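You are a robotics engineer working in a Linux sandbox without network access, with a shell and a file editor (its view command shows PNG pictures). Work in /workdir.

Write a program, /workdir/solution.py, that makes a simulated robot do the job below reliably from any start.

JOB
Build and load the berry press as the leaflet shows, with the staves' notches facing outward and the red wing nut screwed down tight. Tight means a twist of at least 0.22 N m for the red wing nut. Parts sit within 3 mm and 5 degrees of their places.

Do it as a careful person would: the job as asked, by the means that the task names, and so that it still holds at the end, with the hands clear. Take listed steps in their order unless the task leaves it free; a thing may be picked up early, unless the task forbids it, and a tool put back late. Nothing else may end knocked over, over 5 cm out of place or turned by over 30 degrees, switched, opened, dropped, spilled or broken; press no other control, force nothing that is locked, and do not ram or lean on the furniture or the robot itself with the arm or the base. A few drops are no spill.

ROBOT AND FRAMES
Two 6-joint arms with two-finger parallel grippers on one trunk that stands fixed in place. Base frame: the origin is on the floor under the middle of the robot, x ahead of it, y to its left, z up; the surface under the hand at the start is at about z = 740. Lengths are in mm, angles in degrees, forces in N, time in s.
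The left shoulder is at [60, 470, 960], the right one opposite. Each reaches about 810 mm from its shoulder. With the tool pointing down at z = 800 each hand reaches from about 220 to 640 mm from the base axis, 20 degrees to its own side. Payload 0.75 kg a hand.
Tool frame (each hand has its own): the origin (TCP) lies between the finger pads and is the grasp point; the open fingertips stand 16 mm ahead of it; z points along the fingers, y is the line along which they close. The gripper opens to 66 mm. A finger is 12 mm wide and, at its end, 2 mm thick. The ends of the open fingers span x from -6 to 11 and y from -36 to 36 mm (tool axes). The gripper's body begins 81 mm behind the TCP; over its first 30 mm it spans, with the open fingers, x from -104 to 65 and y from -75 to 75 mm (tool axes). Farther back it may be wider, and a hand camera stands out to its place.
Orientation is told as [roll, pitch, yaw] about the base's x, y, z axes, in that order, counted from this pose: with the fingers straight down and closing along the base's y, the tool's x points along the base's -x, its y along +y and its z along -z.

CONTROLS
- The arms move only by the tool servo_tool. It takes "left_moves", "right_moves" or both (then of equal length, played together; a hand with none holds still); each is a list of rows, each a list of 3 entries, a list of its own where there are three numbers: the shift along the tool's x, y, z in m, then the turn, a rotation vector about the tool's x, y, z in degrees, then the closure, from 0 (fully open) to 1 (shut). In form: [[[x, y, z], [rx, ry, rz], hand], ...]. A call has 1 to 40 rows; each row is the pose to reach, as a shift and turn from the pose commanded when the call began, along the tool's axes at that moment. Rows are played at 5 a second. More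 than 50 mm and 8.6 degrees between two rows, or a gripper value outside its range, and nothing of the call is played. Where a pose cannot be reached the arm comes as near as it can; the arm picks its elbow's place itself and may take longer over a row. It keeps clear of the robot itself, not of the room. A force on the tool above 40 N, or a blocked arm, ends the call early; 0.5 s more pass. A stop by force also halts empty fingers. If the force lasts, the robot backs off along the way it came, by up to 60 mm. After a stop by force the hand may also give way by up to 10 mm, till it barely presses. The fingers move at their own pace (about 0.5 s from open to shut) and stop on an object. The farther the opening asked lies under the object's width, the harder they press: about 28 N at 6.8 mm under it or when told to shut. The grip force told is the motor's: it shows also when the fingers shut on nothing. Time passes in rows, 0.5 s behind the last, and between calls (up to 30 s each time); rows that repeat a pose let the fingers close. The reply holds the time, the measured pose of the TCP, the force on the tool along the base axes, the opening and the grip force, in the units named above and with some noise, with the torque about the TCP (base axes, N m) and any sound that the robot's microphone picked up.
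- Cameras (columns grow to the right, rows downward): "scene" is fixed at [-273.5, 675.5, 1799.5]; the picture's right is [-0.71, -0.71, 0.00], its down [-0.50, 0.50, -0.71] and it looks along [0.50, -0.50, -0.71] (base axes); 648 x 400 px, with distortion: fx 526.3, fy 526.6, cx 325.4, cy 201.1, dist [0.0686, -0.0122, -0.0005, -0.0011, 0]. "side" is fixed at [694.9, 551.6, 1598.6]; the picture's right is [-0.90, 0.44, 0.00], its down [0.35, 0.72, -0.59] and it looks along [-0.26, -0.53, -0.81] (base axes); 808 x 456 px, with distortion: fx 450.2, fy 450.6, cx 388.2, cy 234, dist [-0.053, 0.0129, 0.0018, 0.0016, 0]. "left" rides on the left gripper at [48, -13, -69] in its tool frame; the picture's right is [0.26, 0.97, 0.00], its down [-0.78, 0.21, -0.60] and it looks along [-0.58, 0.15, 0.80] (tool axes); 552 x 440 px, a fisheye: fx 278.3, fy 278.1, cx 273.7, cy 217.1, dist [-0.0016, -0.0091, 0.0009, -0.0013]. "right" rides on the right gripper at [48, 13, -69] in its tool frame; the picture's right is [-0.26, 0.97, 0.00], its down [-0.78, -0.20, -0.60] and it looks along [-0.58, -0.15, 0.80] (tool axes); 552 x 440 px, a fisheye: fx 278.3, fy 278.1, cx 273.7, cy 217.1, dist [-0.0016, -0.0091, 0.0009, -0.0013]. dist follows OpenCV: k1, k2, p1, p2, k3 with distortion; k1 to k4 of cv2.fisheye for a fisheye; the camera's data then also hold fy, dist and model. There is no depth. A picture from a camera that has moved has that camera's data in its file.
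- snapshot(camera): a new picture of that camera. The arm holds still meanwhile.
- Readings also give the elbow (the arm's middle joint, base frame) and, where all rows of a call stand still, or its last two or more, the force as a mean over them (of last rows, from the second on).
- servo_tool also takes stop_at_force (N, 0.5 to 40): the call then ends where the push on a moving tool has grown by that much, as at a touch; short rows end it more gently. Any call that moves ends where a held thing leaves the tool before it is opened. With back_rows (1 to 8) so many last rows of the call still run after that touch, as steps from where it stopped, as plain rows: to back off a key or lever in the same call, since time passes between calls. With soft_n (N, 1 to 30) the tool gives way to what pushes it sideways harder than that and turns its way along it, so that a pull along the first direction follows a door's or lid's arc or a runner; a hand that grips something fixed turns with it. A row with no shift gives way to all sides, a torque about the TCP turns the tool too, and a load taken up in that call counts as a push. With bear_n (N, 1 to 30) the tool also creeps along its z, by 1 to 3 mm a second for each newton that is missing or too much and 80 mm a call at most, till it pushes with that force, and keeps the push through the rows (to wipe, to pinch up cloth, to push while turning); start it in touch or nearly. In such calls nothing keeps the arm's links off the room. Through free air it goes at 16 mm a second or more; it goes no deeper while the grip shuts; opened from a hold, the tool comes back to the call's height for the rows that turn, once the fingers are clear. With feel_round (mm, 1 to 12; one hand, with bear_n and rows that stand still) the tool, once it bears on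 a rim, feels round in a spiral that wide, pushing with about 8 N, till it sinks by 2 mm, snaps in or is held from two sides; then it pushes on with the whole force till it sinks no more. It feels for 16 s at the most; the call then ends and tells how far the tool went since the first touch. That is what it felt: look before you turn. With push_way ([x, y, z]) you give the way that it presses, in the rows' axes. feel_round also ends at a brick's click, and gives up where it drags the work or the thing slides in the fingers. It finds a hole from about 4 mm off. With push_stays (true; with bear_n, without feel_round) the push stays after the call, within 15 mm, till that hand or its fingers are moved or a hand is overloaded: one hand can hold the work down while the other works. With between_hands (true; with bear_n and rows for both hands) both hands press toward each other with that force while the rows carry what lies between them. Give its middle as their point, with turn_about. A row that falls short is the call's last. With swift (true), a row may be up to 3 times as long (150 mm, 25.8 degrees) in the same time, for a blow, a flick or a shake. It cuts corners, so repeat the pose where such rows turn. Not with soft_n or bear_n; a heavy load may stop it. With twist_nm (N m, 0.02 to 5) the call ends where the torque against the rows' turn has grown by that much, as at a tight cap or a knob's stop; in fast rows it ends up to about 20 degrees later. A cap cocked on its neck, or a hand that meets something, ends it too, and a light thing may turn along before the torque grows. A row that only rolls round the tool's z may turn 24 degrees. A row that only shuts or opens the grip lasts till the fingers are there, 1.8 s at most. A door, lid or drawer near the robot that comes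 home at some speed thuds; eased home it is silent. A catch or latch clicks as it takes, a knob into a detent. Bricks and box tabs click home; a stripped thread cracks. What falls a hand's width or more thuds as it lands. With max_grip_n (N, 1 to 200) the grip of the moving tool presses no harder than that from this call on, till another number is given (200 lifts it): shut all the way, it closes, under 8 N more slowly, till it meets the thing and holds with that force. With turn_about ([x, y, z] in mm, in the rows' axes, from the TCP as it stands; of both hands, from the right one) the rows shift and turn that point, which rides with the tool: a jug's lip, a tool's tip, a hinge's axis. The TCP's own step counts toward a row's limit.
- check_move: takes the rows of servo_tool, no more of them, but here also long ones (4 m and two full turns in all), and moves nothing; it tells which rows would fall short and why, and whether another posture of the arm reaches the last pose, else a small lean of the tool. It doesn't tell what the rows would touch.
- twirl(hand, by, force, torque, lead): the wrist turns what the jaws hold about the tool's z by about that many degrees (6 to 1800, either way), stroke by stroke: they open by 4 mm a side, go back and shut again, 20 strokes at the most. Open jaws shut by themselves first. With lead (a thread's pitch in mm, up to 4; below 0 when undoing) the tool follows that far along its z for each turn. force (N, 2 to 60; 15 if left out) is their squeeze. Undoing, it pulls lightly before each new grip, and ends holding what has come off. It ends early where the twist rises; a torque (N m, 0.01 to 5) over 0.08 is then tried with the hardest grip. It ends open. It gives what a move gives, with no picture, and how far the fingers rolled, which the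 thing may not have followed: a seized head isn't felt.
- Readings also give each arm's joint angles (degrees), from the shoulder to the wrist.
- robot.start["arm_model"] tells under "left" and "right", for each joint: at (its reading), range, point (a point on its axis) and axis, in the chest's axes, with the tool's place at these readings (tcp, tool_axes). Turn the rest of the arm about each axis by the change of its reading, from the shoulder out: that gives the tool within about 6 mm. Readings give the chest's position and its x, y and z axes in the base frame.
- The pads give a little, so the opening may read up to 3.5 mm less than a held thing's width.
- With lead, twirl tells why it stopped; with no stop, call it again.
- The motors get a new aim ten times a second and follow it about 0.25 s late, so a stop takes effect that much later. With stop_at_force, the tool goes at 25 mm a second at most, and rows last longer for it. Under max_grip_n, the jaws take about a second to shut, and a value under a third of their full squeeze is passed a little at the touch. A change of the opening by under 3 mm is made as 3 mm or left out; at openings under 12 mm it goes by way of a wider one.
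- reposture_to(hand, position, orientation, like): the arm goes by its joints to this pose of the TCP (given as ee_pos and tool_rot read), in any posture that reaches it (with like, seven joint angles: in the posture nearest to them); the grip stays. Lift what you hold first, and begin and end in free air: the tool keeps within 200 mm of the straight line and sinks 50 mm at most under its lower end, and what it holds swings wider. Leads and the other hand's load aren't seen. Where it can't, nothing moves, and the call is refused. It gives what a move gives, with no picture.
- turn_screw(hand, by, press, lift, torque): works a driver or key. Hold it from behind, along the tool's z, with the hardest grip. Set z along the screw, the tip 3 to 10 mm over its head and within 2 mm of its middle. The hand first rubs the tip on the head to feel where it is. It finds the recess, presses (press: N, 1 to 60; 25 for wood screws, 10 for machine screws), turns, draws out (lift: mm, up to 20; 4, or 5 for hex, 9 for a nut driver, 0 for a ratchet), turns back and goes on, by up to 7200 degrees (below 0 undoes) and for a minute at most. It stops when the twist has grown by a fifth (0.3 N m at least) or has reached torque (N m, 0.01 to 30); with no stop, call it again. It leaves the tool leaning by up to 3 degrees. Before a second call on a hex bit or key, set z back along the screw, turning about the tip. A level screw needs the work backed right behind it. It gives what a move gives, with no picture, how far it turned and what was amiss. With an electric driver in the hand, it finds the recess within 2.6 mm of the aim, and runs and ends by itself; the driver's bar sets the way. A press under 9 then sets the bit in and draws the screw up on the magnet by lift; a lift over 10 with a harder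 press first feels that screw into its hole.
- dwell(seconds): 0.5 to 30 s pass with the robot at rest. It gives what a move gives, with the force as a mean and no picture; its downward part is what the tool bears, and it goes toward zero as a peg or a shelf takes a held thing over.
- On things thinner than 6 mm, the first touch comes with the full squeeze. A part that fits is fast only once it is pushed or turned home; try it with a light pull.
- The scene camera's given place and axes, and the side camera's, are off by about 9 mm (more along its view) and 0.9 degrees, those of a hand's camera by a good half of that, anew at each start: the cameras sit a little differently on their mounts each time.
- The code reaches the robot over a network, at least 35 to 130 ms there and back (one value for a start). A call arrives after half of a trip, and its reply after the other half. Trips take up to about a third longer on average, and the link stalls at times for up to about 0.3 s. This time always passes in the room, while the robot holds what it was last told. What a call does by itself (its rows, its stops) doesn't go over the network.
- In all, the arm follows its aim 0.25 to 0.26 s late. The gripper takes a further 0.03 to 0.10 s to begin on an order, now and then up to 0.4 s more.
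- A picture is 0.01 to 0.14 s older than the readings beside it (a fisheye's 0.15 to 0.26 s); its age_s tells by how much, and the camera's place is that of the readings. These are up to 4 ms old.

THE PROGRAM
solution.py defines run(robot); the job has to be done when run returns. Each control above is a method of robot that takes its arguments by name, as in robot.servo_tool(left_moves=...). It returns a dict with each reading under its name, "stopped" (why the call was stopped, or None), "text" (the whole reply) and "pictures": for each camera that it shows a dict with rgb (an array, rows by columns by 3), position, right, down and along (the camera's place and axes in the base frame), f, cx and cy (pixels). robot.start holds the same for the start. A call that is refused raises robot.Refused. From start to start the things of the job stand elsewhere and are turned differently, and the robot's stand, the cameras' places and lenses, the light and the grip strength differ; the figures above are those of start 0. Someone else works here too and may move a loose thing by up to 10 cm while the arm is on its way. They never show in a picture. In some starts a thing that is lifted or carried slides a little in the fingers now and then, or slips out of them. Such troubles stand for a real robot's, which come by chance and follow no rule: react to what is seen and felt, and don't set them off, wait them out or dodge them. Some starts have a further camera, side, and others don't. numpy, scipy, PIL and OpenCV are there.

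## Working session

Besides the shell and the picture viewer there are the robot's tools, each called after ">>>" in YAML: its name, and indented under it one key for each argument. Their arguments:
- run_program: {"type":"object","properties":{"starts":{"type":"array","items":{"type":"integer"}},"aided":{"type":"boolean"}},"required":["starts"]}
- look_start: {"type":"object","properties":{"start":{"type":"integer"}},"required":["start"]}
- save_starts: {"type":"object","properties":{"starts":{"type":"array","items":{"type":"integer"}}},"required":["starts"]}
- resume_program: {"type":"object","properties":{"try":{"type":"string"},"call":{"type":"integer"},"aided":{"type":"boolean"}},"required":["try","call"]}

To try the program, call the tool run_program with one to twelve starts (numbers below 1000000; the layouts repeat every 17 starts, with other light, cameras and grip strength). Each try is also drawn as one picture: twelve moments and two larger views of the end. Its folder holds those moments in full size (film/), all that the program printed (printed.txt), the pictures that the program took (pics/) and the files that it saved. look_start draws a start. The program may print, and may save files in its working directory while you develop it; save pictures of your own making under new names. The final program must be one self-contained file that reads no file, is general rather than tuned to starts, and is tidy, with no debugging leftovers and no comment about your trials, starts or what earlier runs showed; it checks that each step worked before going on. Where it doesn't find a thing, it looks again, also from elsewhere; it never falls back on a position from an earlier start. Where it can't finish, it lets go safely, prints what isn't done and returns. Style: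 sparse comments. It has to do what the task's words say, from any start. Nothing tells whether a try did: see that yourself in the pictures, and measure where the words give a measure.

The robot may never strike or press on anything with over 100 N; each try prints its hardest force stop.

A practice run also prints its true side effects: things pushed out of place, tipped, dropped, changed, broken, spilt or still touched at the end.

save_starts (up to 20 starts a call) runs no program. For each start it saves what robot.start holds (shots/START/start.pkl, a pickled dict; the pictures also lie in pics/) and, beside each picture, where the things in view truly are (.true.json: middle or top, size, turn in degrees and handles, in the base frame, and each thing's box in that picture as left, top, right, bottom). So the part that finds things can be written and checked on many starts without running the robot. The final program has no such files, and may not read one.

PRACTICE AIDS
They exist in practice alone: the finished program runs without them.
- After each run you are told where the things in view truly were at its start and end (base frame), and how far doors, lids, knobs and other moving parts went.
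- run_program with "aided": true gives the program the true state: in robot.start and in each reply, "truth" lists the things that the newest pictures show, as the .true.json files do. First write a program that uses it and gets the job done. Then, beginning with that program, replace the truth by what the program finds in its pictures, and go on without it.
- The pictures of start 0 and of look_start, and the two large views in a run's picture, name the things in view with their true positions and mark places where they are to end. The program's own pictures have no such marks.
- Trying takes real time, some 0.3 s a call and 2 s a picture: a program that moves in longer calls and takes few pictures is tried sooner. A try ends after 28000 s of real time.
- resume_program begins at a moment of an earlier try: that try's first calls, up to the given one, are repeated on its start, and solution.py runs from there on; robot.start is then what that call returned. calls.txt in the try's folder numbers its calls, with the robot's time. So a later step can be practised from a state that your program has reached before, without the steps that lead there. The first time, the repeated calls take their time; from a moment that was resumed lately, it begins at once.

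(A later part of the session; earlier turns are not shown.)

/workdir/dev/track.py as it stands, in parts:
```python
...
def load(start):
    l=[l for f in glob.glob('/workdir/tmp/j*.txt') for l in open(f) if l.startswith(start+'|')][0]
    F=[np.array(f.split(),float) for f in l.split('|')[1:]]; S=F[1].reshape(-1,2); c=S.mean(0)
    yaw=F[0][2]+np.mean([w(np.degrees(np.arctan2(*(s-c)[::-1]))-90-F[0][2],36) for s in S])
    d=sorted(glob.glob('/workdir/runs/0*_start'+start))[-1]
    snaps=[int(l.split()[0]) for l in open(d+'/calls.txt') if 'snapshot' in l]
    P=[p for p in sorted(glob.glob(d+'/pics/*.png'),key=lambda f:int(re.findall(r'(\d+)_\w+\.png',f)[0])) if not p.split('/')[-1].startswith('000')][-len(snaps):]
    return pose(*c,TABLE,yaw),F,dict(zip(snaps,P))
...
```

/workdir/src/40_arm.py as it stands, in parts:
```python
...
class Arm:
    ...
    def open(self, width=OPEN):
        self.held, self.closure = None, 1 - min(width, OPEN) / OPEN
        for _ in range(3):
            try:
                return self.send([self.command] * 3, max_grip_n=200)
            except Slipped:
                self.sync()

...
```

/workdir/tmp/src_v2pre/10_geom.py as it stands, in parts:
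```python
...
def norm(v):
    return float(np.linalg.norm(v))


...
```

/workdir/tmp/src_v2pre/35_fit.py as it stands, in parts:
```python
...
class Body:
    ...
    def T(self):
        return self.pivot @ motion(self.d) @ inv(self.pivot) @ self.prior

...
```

>>> run_program:
  starts: [236,237,238,239,240,241,242,243,244,245]
  aided: true

```text
start 236: the program ran to its end; ended at 1476 s after 890 calls; force stops 0; side effects: none; picture: runs/043_start236/film.png
truly, at the start (base frame, mm): press base middle [403.0, 82.0, 848.0], turned -97.0 degrees; oak stave middle [558.0, 468.0, 795.0], turned -100.0 degrees; oak stave middle [551.0, 424.0, 795.0], turned -100.0 degrees; oak stave middle [543.0, 381.0, 795.0], turned -100.0 degrees; oak stave middle [536.0, 338.0, 795.0], turned -100.0 degrees; oak stave middle [529.0, 294.0, 795.0], turned -100.0 degrees; oak stave middle [617.0, 458.0, 795.0], turned -100.0 degrees; oak stave middle [610.0, 414.0, 795.0], turned -100.0 degrees; oak stave middle [603.0, 371.0, 795.0], turned -100.0 degrees; oak stave middle [595.0, 328.0, 795.0], turned -100.0 degrees; oak stave middle [588.0, 284.0, 795.0], turned -100.0 degrees; green hoop middle [348.0, 427.0, 748.0], turned -87.0 degrees; pulp bag middle [399.0, -123.0, 775.0], turned -93.0 degrees; half board middle [286.0, -281.0, 760.0], turned -82.0 degrees; press block middle [652.0, -106.0, 758.0], turned -173.0 degrees; pulp bag middle [329.0, -120.0, 775.0], turned 87.0 degrees
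truly, at the end (base frame, mm): press base middle [379.0, 103.0, 848.0], turned -97.0 degrees; oak stave middle [399.0, 41.0, 837.0], turned 11.0 degrees; oak stave middle [450.0, 95.0, 837.0], turned 84.0 degrees; oak stave middle [442.0, 133.0, 837.0], turned 119.0 degrees; oak stave middle [361.0, 45.0, 837.0], turned -25.0 degrees; oak stave middle [434.0, 59.0, 837.0], turned 48.0 degrees; oak stave middle [374.0, 164.0, 837.0], turned -169.0 degrees; oak stave middle [325.0, 109.0, 837.0], turned -97.0 degrees; oak stave middle [333.0, 71.0, 837.0], turned -60.0 degrees; oak stave middle [414.0, 159.0, 837.0], turned 156.0 degrees; oak stave middle [341.0, 144.0, 837.0], turned -133.0 degrees; green hoop middle [387.0, 101.0, 875.0], turned -97.0 degrees; pulp bag middle [415.0, 98.0, 821.0], turned -97.0 degrees; half board middle [415.0, 99.0, 872.0], turned -96.0 degrees; press block middle [390.0, 128.0, 884.0], turned -97.0 degrees; pulp bag middle [358.0, 104.0, 821.0], turned 83.0 degrees
The press is built and screwed down.

start 237: the program ran to its end; ended at 1466 s after 876 calls; force stops 0; side effects: none; picture: runs/043_start237/film.png
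truly, at the start (base frame, mm): press base middle [341.0, -31.0, 848.0], turned -89.0 degrees; oak stave middle [484.0, 341.0, 795.0], turned -122.0 degrees; oak stave middle [461.0, 304.0, 795.0], turned -122.0 degrees; oak stave middle [437.0, 266.0, 795.0], turned -122.0 degrees; oak stave middle [414.0, 229.0, 795.0], turned -122.0 degrees; oak stave middle [391.0, 191.0, 795.0], turned -122.0 degrees; oak stave middle [535.0, 310.0, 795.0], turned -122.0 degrees; oak stave middle [512.0, 272.0, 795.0], turned -122.0 degrees; oak stave middle [489.0, 235.0, 795.0], turned -122.0 degrees; oak stave middle [466.0, 197.0, 795.0], turned -122.0 degrees; oak stave middle [442.0, 160.0, 795.0], turned -122.0 degrees; green hoop middle [247.0, 248.0, 748.0], turned -104.0 degrees; pulp bag middle [299.0, -260.0, 775.0], turned -93.0 degrees; half board middle [238.0, -477.0, 760.0], turned -73.0 degrees; press block middle [443.0, -427.0, 758.0], turned 111.0 degrees; pulp bag middle [229.0, -256.0, 775.0], turned 87.0 degrees
truly, at the end (base frame, mm): press base middle [290.0, 42.0, 848.0], turned -88.0 degrees; oak stave middle [320.0, -17.0, 837.0], turned 20.0 degrees; oak stave middle [348.0, 80.0, 837.0], turned 129.0 degrees; oak stave middle [277.0, 102.0, 837.0], turned -160.0 degrees; oak stave middle [249.0, 4.0, 837.0], turned -52.0 degrees; oak stave middle [351.0, 7.0, 837.0], turned 56.0 degrees; oak stave middle [362.0, 44.0, 837.0], turned 92.0 degrees; oak stave middle [317.0, 102.0, 837.0], turned 163.0 degrees; oak stave middle [247.0, 77.0, 837.0], turned -123.0 degrees; oak stave middle [236.0, 40.0, 837.0], turned -87.0 degrees; oak stave middle [281.0, -19.0, 837.0], turned -16.0 degrees; green hoop middle [298.0, 42.0, 875.0], turned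 -88.0 degrees; pulp bag middle [329.0, 43.0, 821.0], turned -88.0 degrees; half board middle [326.0, 44.0, 872.0], turned -88.0 degrees; press block middle [299.0, 19.0, 884.0], turned -88.0 degrees; pulp bag middle [269.0, 42.0, 821.0], turned 92.0 degrees
The press is built and screwed down.

start 238: the program ran to its end; ended at 1403 s after 819 calls; force stops 1, the hardest at 40 N; side effects: none; picture: runs/043_start238/film.png
truly, at the start (base frame, mm): press base middle [372.0, 18.0, 848.0], turned -84.0 degrees; oak stave middle [458.0, 373.0, 795.0], turned -63.0 degrees; oak stave middle [479.0, 334.0, 795.0], turned -63.0 degrees; oak stave middle [499.0, 295.0, 795.0], turned -63.0 degrees; oak stave middle [519.0, 255.0, 795.0], turned -63.0 degrees; oak stave middle [539.0, 216.0, 795.0], turned -63.0 degrees; oak stave middle [512.0, 400.0, 795.0], turned -63.0 degrees; oak stave middle [532.0, 361.0, 795.0], turned -63.0 degrees; oak stave middle [552.0, 322.0, 795.0], turned -63.0 degrees; oak stave middle [572.0, 283.0, 795.0], turned -63.0 degrees; oak stave middle [592.0, 244.0, 795.0], turned -63.0 degrees; green hoop middle [291.0, 272.0, 748.0], turned -82.0 degrees; pulp bag middle [336.0, -188.0, 775.0], turned -89.0 degrees; half board middle [301.0, -461.0, 760.0], turned -73.0 degrees; press block middle [383.0, -319.0, 758.0], turned 79.0 degrees; pulp bag middle [266.0, -189.0, 775.0], turned 91.0 degrees
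truly, at the end (base frame, mm): press base middle [322.0, 65.0, 848.0], turned -83.0 degrees; oak stave middle [268.0, 58.0, 837.0], turned -82.0 degrees; oak stave middle [285.0, 22.0, 837.0], turned -47.0 degrees; oak stave middle [319.0, 4.0, 837.0], turned -11.0 degrees; oak stave middle [386.0, 35.0, 837.0], turned 61.0 degrees; oak stave middle [357.0, 9.0, 837.0], turned 25.0 degrees; oak stave middle [393.0, 73.0, 837.0], turned 97.0 degrees; oak stave middle [377.0, 109.0, 837.0], turned 133.0 degrees; oak stave middle [343.0, 128.0, 837.0], turned 169.0 degrees; oak stave middle [276.0, 96.0, 837.0], turned -119.0 degrees; oak stave middle [304.0, 123.0, 837.0], turned -155.0 degrees; green hoop middle [332.0, 65.0, 875.0], turned -83.0 degrees; pulp bag middle [301.0, 61.0, 821.0], turned 97.0 degrees; half board middle [303.0, 62.0, 872.0], turned 97.0 degrees; press block middle [334.0, 43.0, 884.0], turned 96.0 degrees; pulp bag middle [361.0, 69.0, 821.0], turned -83.0 degrees
The press is built and screwed down.

start 239: the program ran to its end; ended at 1837 s after 1081 calls; force stops 0; side effects: none; picture: runs/043_start239/film.png
truly, at the start (base frame, mm): press base middle [545.0, 54.0, 848.0], turned -100.0 degrees; oak stave middle [613.0, 442.0, 795.0], turned -110.0 degrees; oak stave middle [598.0, 400.0, 795.0], turned -110.0 degrees; oak stave middle [583.0, 359.0, 795.0], turned -110.0 degrees; oak stave middle [569.0, 317.0, 795.0], turned -110.0 degrees; oak stave middle [554.0, 276.0, 795.0], turned -110.0 degrees; oak stave middle [669.0, 421.0, 795.0], turned -110.0 degrees; oak stave middle [655.0, 380.0, 795.0], turned -110.0 degrees; oak stave middle [640.0, 339.0, 795.0], turned -110.0 degrees; oak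 stave middle [625.0, 297.0, 795.0], turned -110.0 degrees; oak stave middle [610.0, 256.0, 795.0], turned -110.0 degrees; green hoop middle [414.0, 346.0, 748.0], turned 104.0 degrees; pulp bag middle [446.0, -154.0, 775.0], turned -82.0 degrees; half board middle [366.0, -307.0, 760.0], turned -89.0 degrees; press block middle [603.0, -326.0, 758.0], turned 108.0 degrees; pulp bag middle [377.0, -164.0, 775.0], turned 98.0 degrees
truly, at the end (base frame, mm): press base middle [402.0, 137.0, 848.0], turned -101.0 degrees; oak stave middle [368.0, 181.0, 837.0], turned -137.0 degrees; oak stave middle [349.0, 147.0, 837.0], turned -101.0 degrees; oak stave middle [441.0, 190.0, 837.0], turned 152.0 degrees; oak stave middle [403.0, 198.0, 837.0], turned -173.0 degrees; oak stave middle [354.0, 108.0, 837.0], turned -65.0 degrees; oak stave middle [381.0, 80.0, 837.0], turned -29.0 degrees; oak stave middle [468.0, 162.0, 837.0], turned 114.0 degrees; oak stave middle [418.0, 73.0, 837.0], turned 7.0 degrees; oak stave middle [473.0, 123.0, 837.0], turned 79.0 degrees; oak stave middle [454.0, 89.0, 837.0], turned 43.0 degrees; green hoop middle [411.0, 134.0, 875.0], turned 79.0 degrees; pulp bag middle [383.0, 141.0, 821.0], turned 79.0 degrees; half board middle [438.0, 130.0, 872.0], turned -101.0 degrees; press block middle [416.0, 159.0, 884.0], turned -101.0 degrees; pulp bag middle [441.0, 129.0, 821.0], turned -101.0 degrees
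The press is built and screwed down.

start 240: the program ran to its end; ended at 1650 s after 996 calls; force stops 0; side effects: none; picture: runs/043_start240/film.png
truly, at the start (base frame, mm): press base middle [453.0, 164.0, 848.0], turned -84.0 degrees; oak stave middle [494.0, 549.0, 795.0], turned -91.0 degrees; oak stave middle [493.0, 505.0, 795.0], turned -91.0 degrees; oak stave middle [492.0, 461.0, 795.0], turned -91.0 degrees; oak stave middle [491.0, 417.0, 795.0], turned -91.0 degrees; oak stave middle [490.0, 373.0, 795.0], turned -91.0 degrees; oak stave middle [554.0, 548.0, 795.0], turned -91.0 degrees; oak stave middle [553.0, 504.0, 795.0], turned -91.0 degrees; oak stave middle [552.0, 460.0, 795.0], turned -91.0 degrees; oak stave middle [551.0, 416.0, 795.0], turned -91.0 degrees; oak stave middle [550.0, 372.0, 795.0], turned -91.0 degrees; green hoop middle [336.0, 445.0, 748.0], turned -89.0 degrees; pulp bag middle [336.0, -64.0, 775.0], turned -104.0 degrees; half board middle [371.0, -217.0, 760.0], turned -83.0 degrees; press block middle [484.0, 3.0, 758.0], turned 132.0 degrees; pulp bag middle [268.0, -47.0, 775.0], turned 76.0 degrees
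truly, at the end (base frame, mm): press base middle [435.0, 176.0, 848.0], turned -83.0 degrees; oak stave middle [507.0, 185.0, 837.0], turned 97.0 degrees; oak stave middle [456.0, 239.0, 837.0], turned 169.0 degrees; oak stave middle [381.0, 169.0, 837.0], turned -83.0 degrees; oak stave middle [432.0, 115.0, 837.0], turned -11.0 degrees; oak stave middle [499.0, 147.0, 837.0], turned 61.0 degrees; oak stave middle [490.0, 220.0, 837.0], turned 133.0 degrees; oak stave middle [417.0, 234.0, 837.0], turned -155.0 degrees; oak stave middle [389.0, 207.0, 837.0], turned -119.0 degrees; oak stave middle [398.0, 134.0, 837.0], turned -48.0 degrees; oak stave middle [471.0, 120.0, 837.0], turned 25.0 degrees; green hoop middle [444.0, 176.0, 875.0], turned -83.0 degrees; pulp bag middle [473.0, 180.0, 821.0], turned -82.0 degrees; half board middle [473.0, 180.0, 872.0], turned -83.0 degrees; press block middle [447.0, 153.0, 884.0], turned 97.0 degrees; pulp bag middle [415.0, 174.0, 821.0], turned 96.0 degrees
The press is built and screwed down.

start 241: the program ran to its end; ended at 1794 s after 1059 calls; force stops 0; side effects: none; picture: runs/043_start241/film.png
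truly, at the start (base frame, mm): press base middle [378.0, -57.0, 848.0], turned -89.0 degrees; oak stave middle [531.0, 282.0, 795.0], turned -90.0 degrees; oak stave middle [531.0, 238.0, 795.0], turned -90.0 degrees; oak stave middle [531.0, 194.0, 795.0], turned -90.0 degrees; oak stave middle [531.0, 150.0, 795.0], turned -90.0 degrees; oak stave middle [531.0, 106.0, 795.0], turned -90.0 degrees; oak stave middle [591.0, 282.0, 795.0], turned -90.0 degrees; oak stave middle [591.0, 238.0, 795.0], turned -90.0 degrees; oak stave middle [591.0, 194.0, 795.0], turned -90.0 degrees; oak stave middle [591.0, 150.0, 795.0], turned -90.0 degrees; oak stave middle [591.0, 106.0, 795.0], turned -90.0 degrees; green hoop middle [372.0, 237.0, 748.0], turned -99.0 degrees; pulp bag middle [423.0, -265.0, 775.0], turned -85.0 degrees; half board middle [264.0, -538.0, 760.0], turned 87.0 degrees; press block middle [590.0, -11.0, 758.0], turned 23.0 degrees; pulp bag middle [353.0, -271.0, 775.0], turned 95.0 degrees
truly, at the end (base frame, mm): press base middle [297.0, 48.0, 848.0], turned -88.0 degrees; oak stave middle [284.0, 107.0, 837.0], turned -160.0 degrees; oak stave middle [326.0, -11.0, 837.0], turned 20.0 degrees; oak stave middle [357.0, 13.0, 837.0], turned 55.0 degrees; oak stave middle [288.0, -12.0, 837.0], turned -16.0 degrees; oak stave middle [256.0, 10.0, 837.0], turned -52.0 degrees; oak stave middle [369.0, 50.0, 837.0], turned 92.0 degrees; oak stave middle [355.0, 87.0, 837.0], turned 127.0 degrees; oak stave middle [243.0, 46.0, 837.0], turned -88.0 degrees; oak stave middle [323.0, 108.0, 837.0], turned 164.0 degrees; oak stave middle [253.0, 84.0, 837.0], turned -124.0 degrees; green hoop middle [305.0, 47.0, 875.0], turned -88.0 degrees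; pulp bag middle [275.0, 46.0, 821.0], turned 92.0 degrees; half board middle [278.0, 47.0, 872.0], turned 91.0 degrees; press block middle [306.0, 24.0, 884.0], turned -89.0 degrees; pulp bag middle [335.0, 48.0, 821.0], turned -88.0 degrees
The press is built and screwed down.

start 242: the program ran to its end; ended at 1698 s after 1050 calls; force stops 0; side effects: none; picture: runs/043_start242/film.png
truly, at the start (base frame, mm): press base middle [475.0, 123.0, 848.0], turned -82.0 degrees; oak stave middle [488.0, 487.0, 795.0], turned -75.0 degrees; oak stave middle [499.0, 445.0, 795.0], turned -75.0 degrees; oak stave middle [511.0, 402.0, 795.0], turned -75.0 degrees; oak stave middle [522.0, 360.0, 795.0], turned -75.0 degrees; oak stave middle [533.0, 317.0, 795.0], turned -75.0 degrees; oak stave middle [546.0, 503.0, 795.0], turned -75.0 degrees; oak stave middle [557.0, 460.0, 795.0], turned -75.0 degrees; oak stave middle [568.0, 418.0, 795.0], turned -75.0 degrees; oak stave middle [580.0, 375.0, 795.0], turned -75.0 degrees; oak stave middle [591.0, 333.0, 795.0], turned -75.0 degrees; green hoop middle [347.0, 362.0, 748.0], turned -93.0 degrees; pulp bag middle [401.0, -84.0, 775.0], turned -80.0 degrees; half board middle [383.0, -263.0, 760.0], turned 153.0 degrees; press block middle [551.0, -87.0, 758.0], turned 150.0 degrees; pulp bag middle [332.0, -97.0, 775.0], turned 100.0 degrees
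truly, at the end (base frame, mm): press base middle [431.0, 155.0, 848.0], turned -82.0 degrees; oak stave middle [485.0, 200.0, 837.0], turned 134.0 degrees; oak stave middle [411.0, 214.0, 837.0], turned -154.0 degrees; oak stave middle [376.0, 148.0, 837.0], turned -81.0 degrees; oak stave middle [428.0, 94.0, 837.0], turned -11.0 degrees; oak stave middle [494.0, 127.0, 837.0], turned 62.0 degrees; oak stave middle [502.0, 165.0, 837.0], turned 98.0 degrees; oak stave middle [450.0, 218.0, 837.0], turned 170.0 degrees; oak stave middle [383.0, 186.0, 837.0], turned -118.0 degrees; oak stave middle [394.0, 113.0, 837.0], turned -46.0 degrees; oak stave middle [466.0, 100.0, 837.0], turned 26.0 degrees; green hoop middle [439.0, 156.0, 875.0], turned -83.0 degrees; pulp bag middle [469.0, 161.0, 821.0], turned -82.0 degrees; half board middle [466.0, 159.0, 872.0], turned -83.0 degrees; press block middle [442.0, 131.0, 884.0], turned 96.0 degrees; pulp bag middle [409.0, 154.0, 821.0], turned 98.0 degrees
The press is built and screwed down.

start 243: the program ran to its end; ended at 1468 s after 892 calls; force stops 0; side effects: none; picture: runs/043_start243/film.png
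truly, at the start (base frame, mm): press base middle [369.0, 162.0, 848.0], turned -94.0 degrees; oak stave middle [454.0, 512.0, 795.0], turned -86.0 degrees; oak stave middle [457.0, 468.0, 795.0], turned -86.0 degrees; oak stave middle [460.0, 424.0, 795.0], turned -86.0 degrees; oak stave middle [463.0, 380.0, 795.0], turned -86.0 degrees; oak stave middle [467.0, 336.0, 795.0], turned -86.0 degrees; oak stave middle [514.0, 516.0, 795.0], turned -86.0 degrees; oak stave middle [517.0, 472.0, 795.0], turned -86.0 degrees; oak stave middle [520.0, 429.0, 795.0], turned -86.0 degrees; oak stave middle [523.0, 385.0, 795.0], turned -86.0 degrees; oak stave middle [527.0, 341.0, 795.0], turned -86.0 degrees; green hoop middle [336.0, 388.0, 748.0], turned 88.0 degrees; pulp bag middle [349.0, -34.0, 775.0], turned -85.0 degrees; half board middle [244.0, -195.0, 760.0], turned -78.0 degrees; press block middle [508.0, -83.0, 758.0], turned 112.0 degrees; pulp bag middle [279.0, -39.0, 775.0], turned 95.0 degrees
truly, at the end (base frame, mm): press base middle [369.0, 162.0, 848.0], turned -94.0 degrees; oak stave middle [440.0, 156.0, 837.0], turned 85.0 degrees; oak stave middle [362.0, 223.0, 837.0], turned -166.0 degrees; oak stave middle [314.0, 165.0, 837.0], turned -94.0 degrees; oak stave middle [354.0, 103.0, 838.0], turned -21.0 degrees; oak stave middle [425.0, 121.0, 837.0], turned 49.0 degrees; oak stave middle [431.0, 194.0, 837.0], turned 122.0 degrees; oak stave middle [401.0, 219.0, 837.0], turned 158.0 degrees; oak stave middle [329.0, 201.0, 838.0], turned -130.0 degrees; oak stave middle [323.0, 128.0, 837.0], turned -58.0 degrees; oak stave middle [392.0, 101.0, 837.0], turned 14.0 degrees; green hoop middle [376.0, 163.0, 875.0], turned 86.0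 degrees; pulp bag middle [406.0, 159.0, 821.0], turned -94.0 degrees; half board middle [350.0, 163.0, 872.0], turned 85.0 degrees; press block middle [378.0, 184.0, 884.0], turned -95.0 degrees; pulp bag middle [346.0, 163.0, 821.0], turned 85.0 degrees
The press is built and screwed down.

start 244: the program ran to its end; ended at 1525 s after 945 calls; force stops 0; side effects: none; picture: runs/043_start244/film.png
truly, at the start (base frame, mm): press base middle [411.0, 52.0, 848.0], turned -108.0 degrees; oak stave middle [501.0, 445.0, 795.0], turned -94.0 degrees; oak stave middle [498.0, 401.0, 795.0], turned -94.0 degrees; oak stave middle [496.0, 358.0, 795.0], turned -94.0 degrees; oak stave middle [493.0, 314.0, 795.0], turned -94.0 degrees; oak stave middle [490.0, 270.0, 795.0], turned -94.0 degrees; oak stave middle [561.0, 442.0, 795.0], turned -94.0 degrees; oak stave middle [558.0, 398.0, 795.0], turned -94.0 degrees; oak stave middle [555.0, 354.0, 795.0], turned -94.0 degrees; oak stave middle [553.0, 310.0, 795.0], turned -94.0 degrees; oak stave middle [550.0, 266.0, 795.0], turned -94.0 degrees; green hoop middle [351.0, 320.0, 748.0], turned -107.0 degrees; pulp bag middle [337.0, -167.0, 775.0], turned -87.0 degrees; half board middle [494.0, -262.0, 760.0], turned -176.0 degrees; press block middle [496.0, -126.0, 758.0], turned -130.0 degrees; pulp bag middle [267.0, -171.0, 775.0], turned 93.0 degrees
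truly, at the end (base frame, mm): press base middle [359.0, 100.0, 848.0], turned -107.0 degrees; oak stave middle [427.0, 78.0, 837.0], turned 73.0 degrees; oak stave middle [366.0, 160.0, 837.0], turned 180.0 degrees; oak stave middle [307.0, 116.0, 837.0], turned -106.0 degrees; oak stave middle [330.0, 46.0, 837.0], turned -34.0 degrees; oak stave middle [405.0, 47.0, 837.0], turned 36.0 degrees; oak stave middle [427.0, 117.0, 837.0], turned 109.0 degrees; oak stave middle [404.0, 149.0, 837.0], turned 145.0 degrees; oak stave middle [329.0, 147.0, 837.0], turned -144.0 degrees; oak stave middle [308.0, 77.0, 837.0], turned -71.0 degrees; oak stave middle [368.0, 35.0, 837.0], turned 0.0 degrees; green hoop middle [367.0, 99.0, 875.0], turned -107.0 degrees; pulp bag middle [338.0, 105.0, 821.0], turned 73.0 degrees; half board middle [394.0, 90.0, 872.0], turned -108.0 degrees; press block middle [360.0, 74.0, 884.0], turned -107.0 degrees; pulp bag middle [395.0, 87.0, 821.0], turned -109.0 degrees
The press is built and screwed down.

start 245: the program ran to its end; ended at 1550 s after 890 calls; force stops 0; side effects: none; picture: runs/043_start245/film.png
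truly, at the start (base frame, mm): press base middle [329.0, -51.0, 848.0], turned -78.0 degrees; oak stave middle [448.0, 342.0, 795.0], turned -92.0 degrees; oak stave middle [446.0, 298.0, 795.0], turned -92.0 degrees; oak stave middle [445.0, 254.0, 795.0], turned -92.0 degrees; oak stave middle [443.0, 210.0, 795.0], turned -92.0 degrees; oak stave middle [441.0, 166.0, 795.0], turned -92.0 degrees; oak stave middle [508.0, 339.0, 795.0], turned -92.0 degrees; oak stave middle [506.0, 295.0, 795.0], turned -92.0 degrees; oak stave middle [505.0, 251.0, 795.0], turned -92.0 degrees; oak stave middle [503.0, 207.0, 795.0], turned -92.0 degrees; oak stave middle [501.0, 163.0, 795.0], turned -92.0 degrees; green hoop middle [252.0, 192.0, 748.0], turned -77.0 degrees; pulp bag middle [294.0, -299.0, 775.0], turned -107.0 degrees; half board middle [421.0, -509.0, 760.0], turned -7.0 degrees; press block middle [531.0, -9.0, 758.0], turned 172.0 degrees; pulp bag middle [227.0, -279.0, 775.0], turned 73.0 degrees
truly, at the end (base frame, mm): press base middle [292.0, 37.0, 848.0], turned -79.0 degrees; oak stave middle [344.0, 85.0, 837.0], turned 137.0 degrees; oak stave middle [270.0, 94.0, 837.0], turned -152.0 degrees; oak stave middle [238.0, 27.0, 837.0], turned -79.0 degrees; oak stave middle [293.0, -23.0, 837.0], turned -7.0 degrees; oak stave middle [330.0, -16.0, 837.0], turned 29.0 degrees; oak stave middle [362.0, 50.0, 837.0], turned 101.0 degrees; oak stave middle [308.0, 102.0, 837.0], turned 173.0 degrees; oak stave middle [243.0, 65.0, 837.0], turned -115.0 degrees; oak stave middle [257.0, -7.0, 837.0], turned -43.0 degrees; oak stave middle [357.0, 12.0, 837.0], turned 65.0 degrees; green hoop middle [300.0, 39.0, 875.0], turned -79.0 degrees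; pulp bag middle [331.0, 45.0, 821.0], turned -79.0 degrees; half board middle [329.0, 45.0, 872.0], turned -80.0 degrees; press block middle [295.0, 61.0, 884.0], turned 100.0 degrees; pulp bag middle [269.0, 33.0, 821.0], turned 101.0 degrees
The press is built and screwed down.
```

```bash
cd /workdir; python3 dev/dg.py 043 2>&1 | cut -c1-400; python3 dev/nudge.py 043 | grep -v "^    start2.. ('[a-z]*', [0-9]*, [0-9]*) \[[-0-9. ]*\]$"; cat dev/judge.py; cat runs/043_start236/printed.txt | head -5; ls runs/043_start236
```

```text
start236 strokes 13 bag:amiss@127 bag:amiss@137 hoop:amiss@439 :real2244@890 
start237 strokes 13 bag:amiss@92 bag:amiss@104 hoop:amiss@422 block:amiss@669 :real2604@876 
start238 strokes 13 :STOP(force)@58 hoop:amiss@368 :real2129@819 
start239 strokes 14 :STOP(left)@79 bag:amiss@170 bag:amiss@170 bag:amiss@182 bag:amiss@182 bag:amiss@196 bag:amiss@207 hoop:amiss@562 :real2606@1081 
start240 strokes 14 bag:STOP(left)@107 bag:DROP@108 bag:LOST-bag@111 bag:amiss@163 hoop:amiss@432 :real2308@996 
start241 strokes 13 bag:amiss@144 stave:STOP(left)@166 stave:DROP@167 stave:LOST-stave@170 stave:snag@350 stave:tries26(0.43)@385 stave:tries2(0.43)@428 hoop:amiss@455 hoop:amiss@485 block:amiss@714 block:amiss@726 block:snag@735 plate:STOP(left)@833 plate:DROP@834 plate:LOST-plate@837 :real2522@1059 
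start242 strokes 14 bag:amiss@103 bag:amiss@156 bag:amiss@166 bag:amiss@199 hoop:amiss@452 block:amiss@749 block:amiss@759 :real2408@1050 
start243 strokes 14 bag:amiss@105 bag:amiss@105 bag:amiss@117 bag:amiss@135 hoop:amiss@364 :real2211@892 
start244 strokes 13 bag:amiss@134 bag:amiss@146 hoop:amiss@420 hoop:amiss@445 block:LOST-block@661 :real2290@945 
start245 strokes 13 hoop:amiss@419 block:STOP(left)@580 block:DROP@581 block:LOST-block@584 :real2228@890 
FIRST pulp bag 20 mean [-0.   0.4  0.4] sd [1.4 0.8 0.5]
FIRST half board 20 mean [ 0.  -0.1 -0.1] sd [0.6 0.7 0.4]
FIRST block 22 mean [ 0.1  0.2 -0. ] sd [0.9 0.3 0.7]
NUDGE pulp bag 10 mean [-0.2  0.4  0.4] sd [1.  0.6 0.3]
    start236 ('left', 190, 24) [2.4 0.1 0.6] -> [-1.5  0.  -0.1]
    start237 ('right', 135, 24) [ 1.9 -0.2  0.4] -> [0.3 1.1 0.5]
    start239 ('left', 188, 12) [-1.4  2.8  3.1] -> [0.1 1.5 0.5]
    start239 ('left', 102, 24) [-1.9 -1.  -0.1] -> [-0.  -1.   0.3]
    start240 ('left', 188, 12) [-0.9  1.6  0.4] -> [0.7 0.3 0.9]
    start242 ('left', 190, 24) [-0.3  1.8  1.7] -> [-0.6  0.6  0.4]
    start242 ('left', 188, 12) [ 1.8 -0.3  0.3] -> [-1.9  0.2  0.2]
    start242 ('left', 188, 12) [-1.9  0.2  0.2] -> [ 1.4  0.3 -0. ]
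    start243 ('left', 212, 24) [-2.3 -0.2  0.6] -> [-0.   0.1  0.4]
    start244 ('left', 212, 24) [-2.5  0.5 -0.2] -> [-1.   0.5  0.7]
NUDGE hoop 11 mean [-0.2 -0.6  0.2] sd [1.  0.6 0.5]
NUDGE block 1 mean [ 0.3 -1.1 -0.2] sd [0. 0. 0.]
    start242 ('left', 2, 12) [-2.  -0.2 -0. ] -> [ 0.3 -1.1 -0.2]
"""judge.py < lines 'start | base x y yaw | 10 staves x y | hoop x y z yaw | bag | board | block | bag'"""
import sys, numpy as np
def w(a,p): return (a+p/2)%p-p/2
for l in sys.stdin:
    if not l.strip(): continue
    n,*F=l.split('|'); F=[np.array(f.split(),float) for f in F]; b,S=F[0],F[1].reshape(-1,2); c=S.mean(0)
    Y=c-b[:2]; yaw=b[2]+np.mean([w(np.degrees(np.arctan2(*(s-c)[::-1]))-90-b[2],36) for s in S]); a=np.radians(yaw); R=np.array([[np.cos(a),np.sin(a)],[-np.sin(a),np.cos(a)]])
    r=np.linalg.norm(S-c,axis=1); out='%s r %.1f-%.1f'%(n,r.min(),r.max()); worst=0
    for name,f,(x,y) in zip('hoop bag board block bag'.split(),F[2:],[(0,0),(0,29.5),(0,27.5),(24,0),(0,29.5)]):
        p=R@(f[:2]-c); d=min(np.hypot(p[0]-s*x,p[1]-s*y) for s in(1,-1)); worst=max(worst,d); out+=' | %s %.1f z%d %.0f°'%(name,d,f[2],w(f[3]-yaw,180))
    print(out,' worst %.1f'%worst)
The press is built and screwed down.
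calls.txt
ck
film
film.png
log.txt
ov
pics
printed.txt
rec.pkl
solution.py
```

```bash
cd /workdir; cat > dev/endtruth.py <<'E'
"""endtruth.py RUN (aided): errors of the last truth seen of each part"""
import sys,glob,pickle,numpy as np
def w(a,p): return (a+p/2)%p-p/2
for d in sorted(glob.glob('/workdir/runs/%s*/rec.pkl'%sys.argv[1])):
    f=open(d,'rb'); pickle.load(f); T=[]
    while True:
        try: n,kw,o=pickle.load(f)
        except Exception: break
        if o and o.get('truth') and n=='snapshot': T.append(o['truth'])
    tr=T[-1]; tr=tr.get('things',tr) if isinstance(tr,dict) else tr
    S=np.array([x['centre'][:2] for x in tr if 'stave' in x['name']]); b=[x for x in tr if x['name']=='press base'][0]
    c=S.mean(0) if len(S)==10 else np.array(b['centre'][:2])+8.4*np.array([-np.sin(np.radians(b['yaw'])),np.cos(np.radians(b['yaw']))])
    a=np.radians(b['yaw']); R=np.array([[np.cos(a),np.sin(a)],[-np.sin(a),np.cos(a)]]); out=d.split('/')[-2]+' n%d'%len(S)
    for x in tr:
        k=x['name'].split()[-1]; t={'hoop':(0,0),'bag':(0,29.5),'board':(0,27.5),'block':(24,0)}.get(k)
        if t: p=R@(np.array(x['centre'][:2])-c); out+=' | %s %.1f %.0f°'%(k,min(np.hypot(p[0]-s*t[0],p[1]-s*t[1]) for s in(1,-1)),w(x['yaw']-b['yaw'],180))
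    print(out)
E
python3 dev/endtruth.py 043; python3 dev/endtruth.py 041; grep -E "gauged|seated|move " runs/043_start239/log.txt | sed 's/  */ /g' | cut -c1-140 | head -20;  grep -E "aim|TRIES" runs/043_start241/log.txt | sed 's/  */ /g' | awk -F'[][ ]' '$2>340 && $2<440' | head -20
```

```text
043_start236 n10 | hoop 1.0 0° | bag 1.6 0° | board 0.5 1° | block 2.2 0° | bag 1.6 0°
043_start237 n10 | hoop 0.8 0° | bag 0.7 0° | board 1.1 0° | block 1.2 0° | bag 1.1 0°
043_start238 n10 | hoop 1.4 0° | bag 1.2 0° | board 0.6 0° | block 1.2 -1° | bag 1.0 0°
043_start239 n10 | hoop 1.1 0° | bag 1.1 0° | board 0.2 0° | block 0.6 0° | bag 1.2 0°
043_start240 n10 | hoop 1.0 0° | bag 0.7 1° | board 1.7 0° | block 0.2 0° | bag 0.7 -1°
043_start241 n10 | hoop 1.3 0° | bag 1.5 0° | board 0.3 -1° | block 0.3 -1° | bag 1.2 0°
043_start242 n10 | hoop 0.5 -1° | bag 1.0 0° | board 1.3 -1° | block 1.8 -2° | bag 1.7 0°
043_start243 n10 | hoop 2.2 0° | bag 0.5 0° | board 0.3 -1° | block 1.3 -1° | bag 1.7 -1°
043_start244 n10 | hoop 1.8 0° | bag 1.2 0° | board 1.0 -1° | block 0.3 0° | bag 1.6 -2°
043_start245 n10 | hoop 0.2 0° | bag 1.9 0° | board 2.0 -1° | block 1.6 -1° | bag 2.3 0°
041_start223 n10 | hoop 1.3 1° | bag 0.1 0° | board 1.2 1° | block 0.7 -1° | bag 0.5 1°
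041_start229 n10 | hoop 0.6 -1° | bag 1.0 0° | board 0.5 0° | block 2.1 -1° | bag 1.5 0°
041_start230 n10 | hoop 1.5 1° | bag 1.7 1° | board 1.1 0° | block 1.6 0° | bag 1.0 1°
041_start231 n10 | hoop 1.2 -1° | bag 1.3 -1° | board 0.7 0° | block 1.8 0° | bag 1.0 1°
041_start232 n10 | hoop 0.4 0° | bag 0.8 1° | board 0.4 0° | block 1.4 0° | bag 0.7 2°
041_start233 n10 | hoop 0.6 0° | bag 1.9 -1° | board 2.0 0° | block 0.9 0° | bag 1.9 0°
041_start234 n10 | hoop 1.2 0° | bag 2.4 1° | board 2.5 -1° | block 2.3 0° | bag 1.4 0°
041_start235 n10 | hoop 0.8 0° | bag 0.2 0° | board 1.4 0° | block 1.6 -1° | bag 1.0 0°
[42 61] move left 0 lean 0 [360.5 53.3 740. ] [330.4 -40. 740. ] False
[99 185] move right 137 lean 35 [ 381.9 -175.3 744. ] [446.5 122.9 790. ] True
[132 241] seated pulp bag score 0.79 [ 0.2 -0.2 -0. 0. 0.4] TRUE [0.3 0.2 0. ] yaw 0.4 tilt 0 base [-6.6 6.5]
[144 262] gauged pulp bag 0 5 [0.5 0.1 0.3] TRUE [0.3 0.2 0. ] yaw 0.4 tilt 0 base [-6.6 6.5]
[144 262] move right 192 lean 35 [ 451. -164.1 744. ] [387.2 134.8 790. ] True
[170 306] seated pulp bag score 0.79 [-1.9 -1.3 0. 0. -0.1] AMISS TRUE [-2. -1.8 0. ] yaw 0.4 tilt 0 base [-6.6 6.5]
[182 328] gauged pulp bag 0 5 [-1.4 2.8 3.1] AMISS TRUE [-3. 1.6 0. ] yaw 6.4 tilt 0 base [-6.6 6.5]
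[182 328] gauged pulp bag 1 5 [-2. -1.1 -0.1] AMISS TRUE [-2. -1.8 0. ] yaw 0.4 tilt 0 base [-6.6 6.5]
[182 328] move left 188 lean 12 [449.5 123.7 790. ] [446.5 122.9 790. ] True
[196 347] seated pulp bag score 0.80 [ 0.1 0.4 -0. 0. -0.1] TRUE [0.1 1.2 0. ] yaw 0.4 tilt 0 base [-6.6 6.5]
[207 366] gauged pulp bag 0 5 [0.1 1.5 0.5] TRUE [0.1 1.2 0. ] yaw 0.4 tilt 0 base [-6.6 6.5]
[207 366] gauged pulp bag 1 5 [-1.9 -1. -0.1] AMISS TRUE [-2. -1.8 0. ] yaw 0.4 tilt 0 base [-6.6 6.5]
[207 366] move left 102 lean 24 [387.9 132.7 790. ] [387.2 134.8 790. ] True
[225 391] seated pulp bag score 0.83 [-0. -1.3 0. 0. 0. ] TRUE [ 0.2 -2.4 0. ] yaw 0.4 tilt 0 base [-6.6 6.5]
[235 405] gauged pulp bag 0 5 [0.1 1.5 0.7] TRUE [0.1 1.2 0. ] yaw 0.4 tilt 0 base [-6.6 6.5]
[235 405] gauged pulp bag 1 5 [-0. -1. 0.3] TRUE [ 0.2 -2.4 0. ] yaw 0.4 tilt 0 base [-6.6 6.5]
[235 405] move left 57 lean 12 [617.8 249.8 748. ] [355.4 141.2 790. ] True
[254 437] seated stave score 0.69 [ 0.1 0.3 -1.5 1. -0.2] TRUE [-0.7 -0.4 0.5] yaw 0.4 tilt 0 base [-6.6 6.5]
[254 437] move left 11 lean 0 [355.4 141.2 790. ] [459.3 82.7 790. ] True
[277 475] seated stave score 0.67 [ 0.8 1. -0.1 1.3 0.1] TRUE [-0.8 1. 0.5] yaw 0.4 tilt 0 base [-6.6 6.5]
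[344 590] aim 0.48 [-1.4 -0.2 0.7 0.1 -0.1 0. ]
[347 593] aim 0.64 [ 0. 0.2 0.4 -0.1 -0.1 -0. ]
[349 595] aim 0.66 [-0.1 0. -0. -0.1 -0.1 0. ]
[353 602] aim 0.48 [-0.8 -0.1 0.5 -0. -0.1 0. ]
[357 606] aim 0.59 [ 0.1 0.4 0.1 -0.1 -0. -0. ]
[379 645] aim 0.52 [ 0.6 -0.4 -0.3 0. -0.1 -0. ]
[385 651] aim 0.43 TRIES 26 [ 0.1 0.2 0.3 -0. -0. 0. ]
[422 714] aim 0.45 [ 1. 0.3 -0.1 0.2 0.4 0.1]
[428 720] aim 0.43 TRIES 2 [ 0.7 -0.5 0.3 0.3 0.1 0. ]
```

```bash
cd /workdir; cat > dev/drift.py <<'E'
"""drift.py RUN (aided): true shift of bags/hoop/board/block between the end of their own step and the end"""
import sys,glob,pickle,re,numpy as np
np.set_printoptions(precision=1,suppress=True)
for d in sorted(sum([glob.glob('/workdir/runs/%s*/'%a) for a in sys.argv[1:]],[])):
    marks={m[2]:int(m[1]) for m in (re.match(r'\[(\d+) \d+\] MARK (?:\w+ )?(\w+) real',l) for l in open(d+'log.txt')) if m}
    f=open(d+'rec.pkl','rb'); pickle.load(f); T={}
    while True:
        try: n,kw,o=pickle.load(f)
        except Exception: break
        if o and o.get('truth') and n=='snapshot': t=o['truth']; T[o['call']]=t.get('things',t) if isinstance(t,dict) else t
    end=T[max(T)]; out=d.split('/')[-2]
    for k in ('base','bag','hoop','board','block'):
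        if k not in marks and k!='base': continue
        c0=max(c for c in T if c<=marks.get(k,marks['bag']))
        for x in end:
            if x['name'].split()[-1]!=k: continue
            c=[y for y in T[c0] if y['name']==x['name'] and np.linalg.norm(np.subtract(y['centre'],x['centre']))<10]
            if c:
                s=np.linalg.norm(np.subtract(x['centre'],c[0]['centre'])[:2]); 
                if s>0.1 or x['yaw']!=c[0]['yaw']: out+=' | %s %.1f %d°'%(k,s,x['yaw']-c[0]['yaw'])
    print(out)
E
python3 dev/drift.py 041 043; grep -E "gauged" runs/041_start234/log.txt | sed 's/  */ /g' | cut -c1-120
```

```text
041_start223 | board 1.4 0°
041_start229 | board 1.0 0° | block 1.0 0°
041_start230
041_start231 | bag 0.0 -1° | bag 0.0 1° | hoop 1.0 0° | block 1.0 0°
041_start232
041_start233
041_start234 | bag 1.4 1° | hoop 1.0 0° | board 2.2 -1° | block 2.2 1°
041_start235 | bag 1.0 0° | board 1.0 0°
043_start236 | bag 0.0 -1° | board 1.0 0° | block 1.0 -1°
043_start237 | bag 1.0 0° | board 1.0 0° | block 1.0 0°
043_start238 | board 1.0 0°
043_start239
043_start240 | base 1.0 0° | bag 1.0 0° | bag 0.0 -1°
043_start241 | board 0.0 -1° | block 1.0 0°
043_start242
043_start243 | bag 1.4 0° | bag 1.0 -1° | hoop 1.4 -1° | board 1.4 -1° | block 1.4 -1°
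043_start244 | bag 0.0 -2° | board 1.0 0°
043_start245 | board 1.0 -1°
[120 222] gauged pulp bag 1 5 [ 0.6 -0.6 0.6] TRUE [ 1.6 -0.8 0. ] yaw -0.0 tilt 0 base [ 0.8 -3.1]
[170 305] gauged pulp bag 1 5 [ 0.6 -0.3 0.7] TRUE [ 1.6 -0.8 0. ] yaw -0.0 tilt 0 base [ 0.8 -3.1]
[170 305] gauged pulp bag 0 5 [-1.7 -0.6 0.7] TRUE [-1.6 -1.6 0. ] yaw -0.0 tilt 0 base [ 0.8 -3.1]
[425 714] gauged hoop 0 5 [ 0.4 -0.5 0.6] TRUE [ 0.9 -1.4 0. ] yaw -0.0 tilt 0 base [ 0.8 -3.1]
[493 818] gauged half board 1 5 [ 1.3 0.3 -0.4] 
[560 933] gauged half board 0 5 [0.5 0.5 0.2] TRUE [0.4 0.1 0. ] yaw -0.0 tilt 0 base [ 0.8 -3.1]
[560 933] gauged half board 1 5 [ 1.5 0.4 -0.8] 
[571 956] gauged hoop 0 5 [ 0.5 -0.5 0.5] TRUE [ 0.9 -1.4 0. ] yaw -0.0 tilt 0 base [ 0.8 -3.1]
[608 1016] gauged block 0 5 [-0.2 0.8 0.1] TRUE [-0.1 0. 0.3] yaw -1.0 tilt 0 base [ 0.8 -3.1]
[671 1117] gauged block 1 5 [-1.1 -0.5 -1. ] 
[671 1117] gauged block 0 5 [-0. 0.8 -0.3] TRUE [-0.1 0. 0.3] yaw -1.0 tilt 0 base [ 0.8 -3.1]
```

```bash
cd /workdir; cat > dev/trace.py <<'E'
"""trace.py RUN from: calls at which the truth of seated parts changed"""
import sys,glob,pickle,re,numpy as np
d=glob.glob('/workdir/runs/%s*/'%sys.argv[1])[0]; c0=int(sys.argv[2])
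print([(m[2],int(m[1])) for m in (re.match(r'\[(\d+) \d+\] MARK (?:\w+ )?(\w+) real',l) for l in open(d+'log.txt')) if m])
f=open(d+'rec.pkl','rb'); pickle.load(f); last={}
while True:
    try: n,kw,o=pickle.load(f)
    except Exception: break
    if o and o.get('stopped'): print(o['call'],o['stopped'][:60])
    if o and o.get('truth') and n=='snapshot' and o['call']>=c0:
        t=o['truth']; t=t.get('things',t) if isinstance(t,dict) else t; ch=[]
        for x in t:
            if 'stave' in x['name']: continue
            v=(*x['centre'],x['yaw']); k=[k for k in last if k[0]==x['name'] and np.linalg.norm(np.subtract(last[k][:3],v[:3]))<10]
            k=k[0] if k else (x['name'],o['call'],v)
            if k in last and last[k]!=v: ch.append('%s %s'%(x['name'].split()[-1],np.subtract(v,last[k]).astype(int)))
            last[k]=v
        if ch: print(o['call'],*ch)
E
python3 dev/trace.py 041_start234 560; python3 dev/trace.py 043_start243 560; grep stroke runs/041_start234/log.txt | tail -4 | sed 's/  */ /g' | cut -c1-150;  grep stroke runs/043_start243/log.txt | tail -4 | sed 's/  */ /g' | cut -c1-150
```

```text
[('survey', 42), ('draw_base', 84), ('bag', 170), ('stave', 383), ('hoop', 425), ('board', 571), ('block', 671), ('plate', 715), ('nut', 762)]
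75 stopped in row 9 (left hand): the arm was blocked; the comma
598 board [0 1 0 0] block [-1  0 -4 -1]
715 bag [-1  1  0  1] board [-1  1  0 -1] block [-1  1  0  1]
865 hoop [0 1 0 0] block [-1  0  0  0]
893 stopped in row 19 (left hand): the torque grew by the amount
899 block [1 0 0 0]
904 stopped in row 8 (left hand): the torque grew by the amount 
909 block [-1  0  0  0]
[('survey', 42), ('draw_base', 42), ('bag', 145), ('stave', 347), ('hoop', 398), ('board', 553), ('block', 653), ('plate', 699), ('nut', 748)]
642 block [ 0 -1 -5  0]
664 hoop [-1  2  0 -2] block [0 1 0 0]
699 hoop [0 0 0 1] block [ 0 -1  0  0]
760 block [0 1 0 0]
770 hoop [ 0 -1  0  0]
875 stopped in row 20 (left hand): the torque grew by the amount
881 bag [-1 -1  0  0] board [-1 -1  0 -1] block [-1 -2  0 -1] bag [-1  0  0 -1]
886 stopped in row 10 (left hand): the torque grew by the amount
[872 1449] stroke 179.78 33.40 [ 0.4 -0.4 -0.6] [-3.5 3.3 0.7] [-0.05, -0.28, 0.06] False
[883 1474] stroke 179.78 33.40 [ 0.4 -0.6 0.9] [-1.8 1.1 0.3] [0.13, -0.09, 0.06] False
[893 1492] stroke 52.61 32.60 [ 0. 1.7 -2.2] [-3.2 3.9 -2.6] [-0.19, -0.49, -0.05] True
[904 1507] stroke 18.54 32.60 [-0.2 -0.1 0.8] [-3.7 4.1 -3.1] [-0.12, -0.29, -0.19] True
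[854 1400] stroke 178.51 33.50 [ 0.8 -1. -0.8] [ 3.1 -2.7 4.2] [0.13, 0.19, 0.06] False
[865 1425] stroke 181.10 33.50 [ 0.5 -0.9 -1.6] [ 3.1 -3.5 3.9] [0.25, 0.19, 0.05] False
[875 1444] stroke 52.58 32.50 [-0.1 -1.3 0.1] [-2.3 1.1 -1.7] [-0.3, -0.26, -0.04] True
[886 1460] stroke 22.10 32.50 [-0.1 0.8 -1.4] [-0.6 2. -1.6] [-0.26, -0.1, -0.18] True
```

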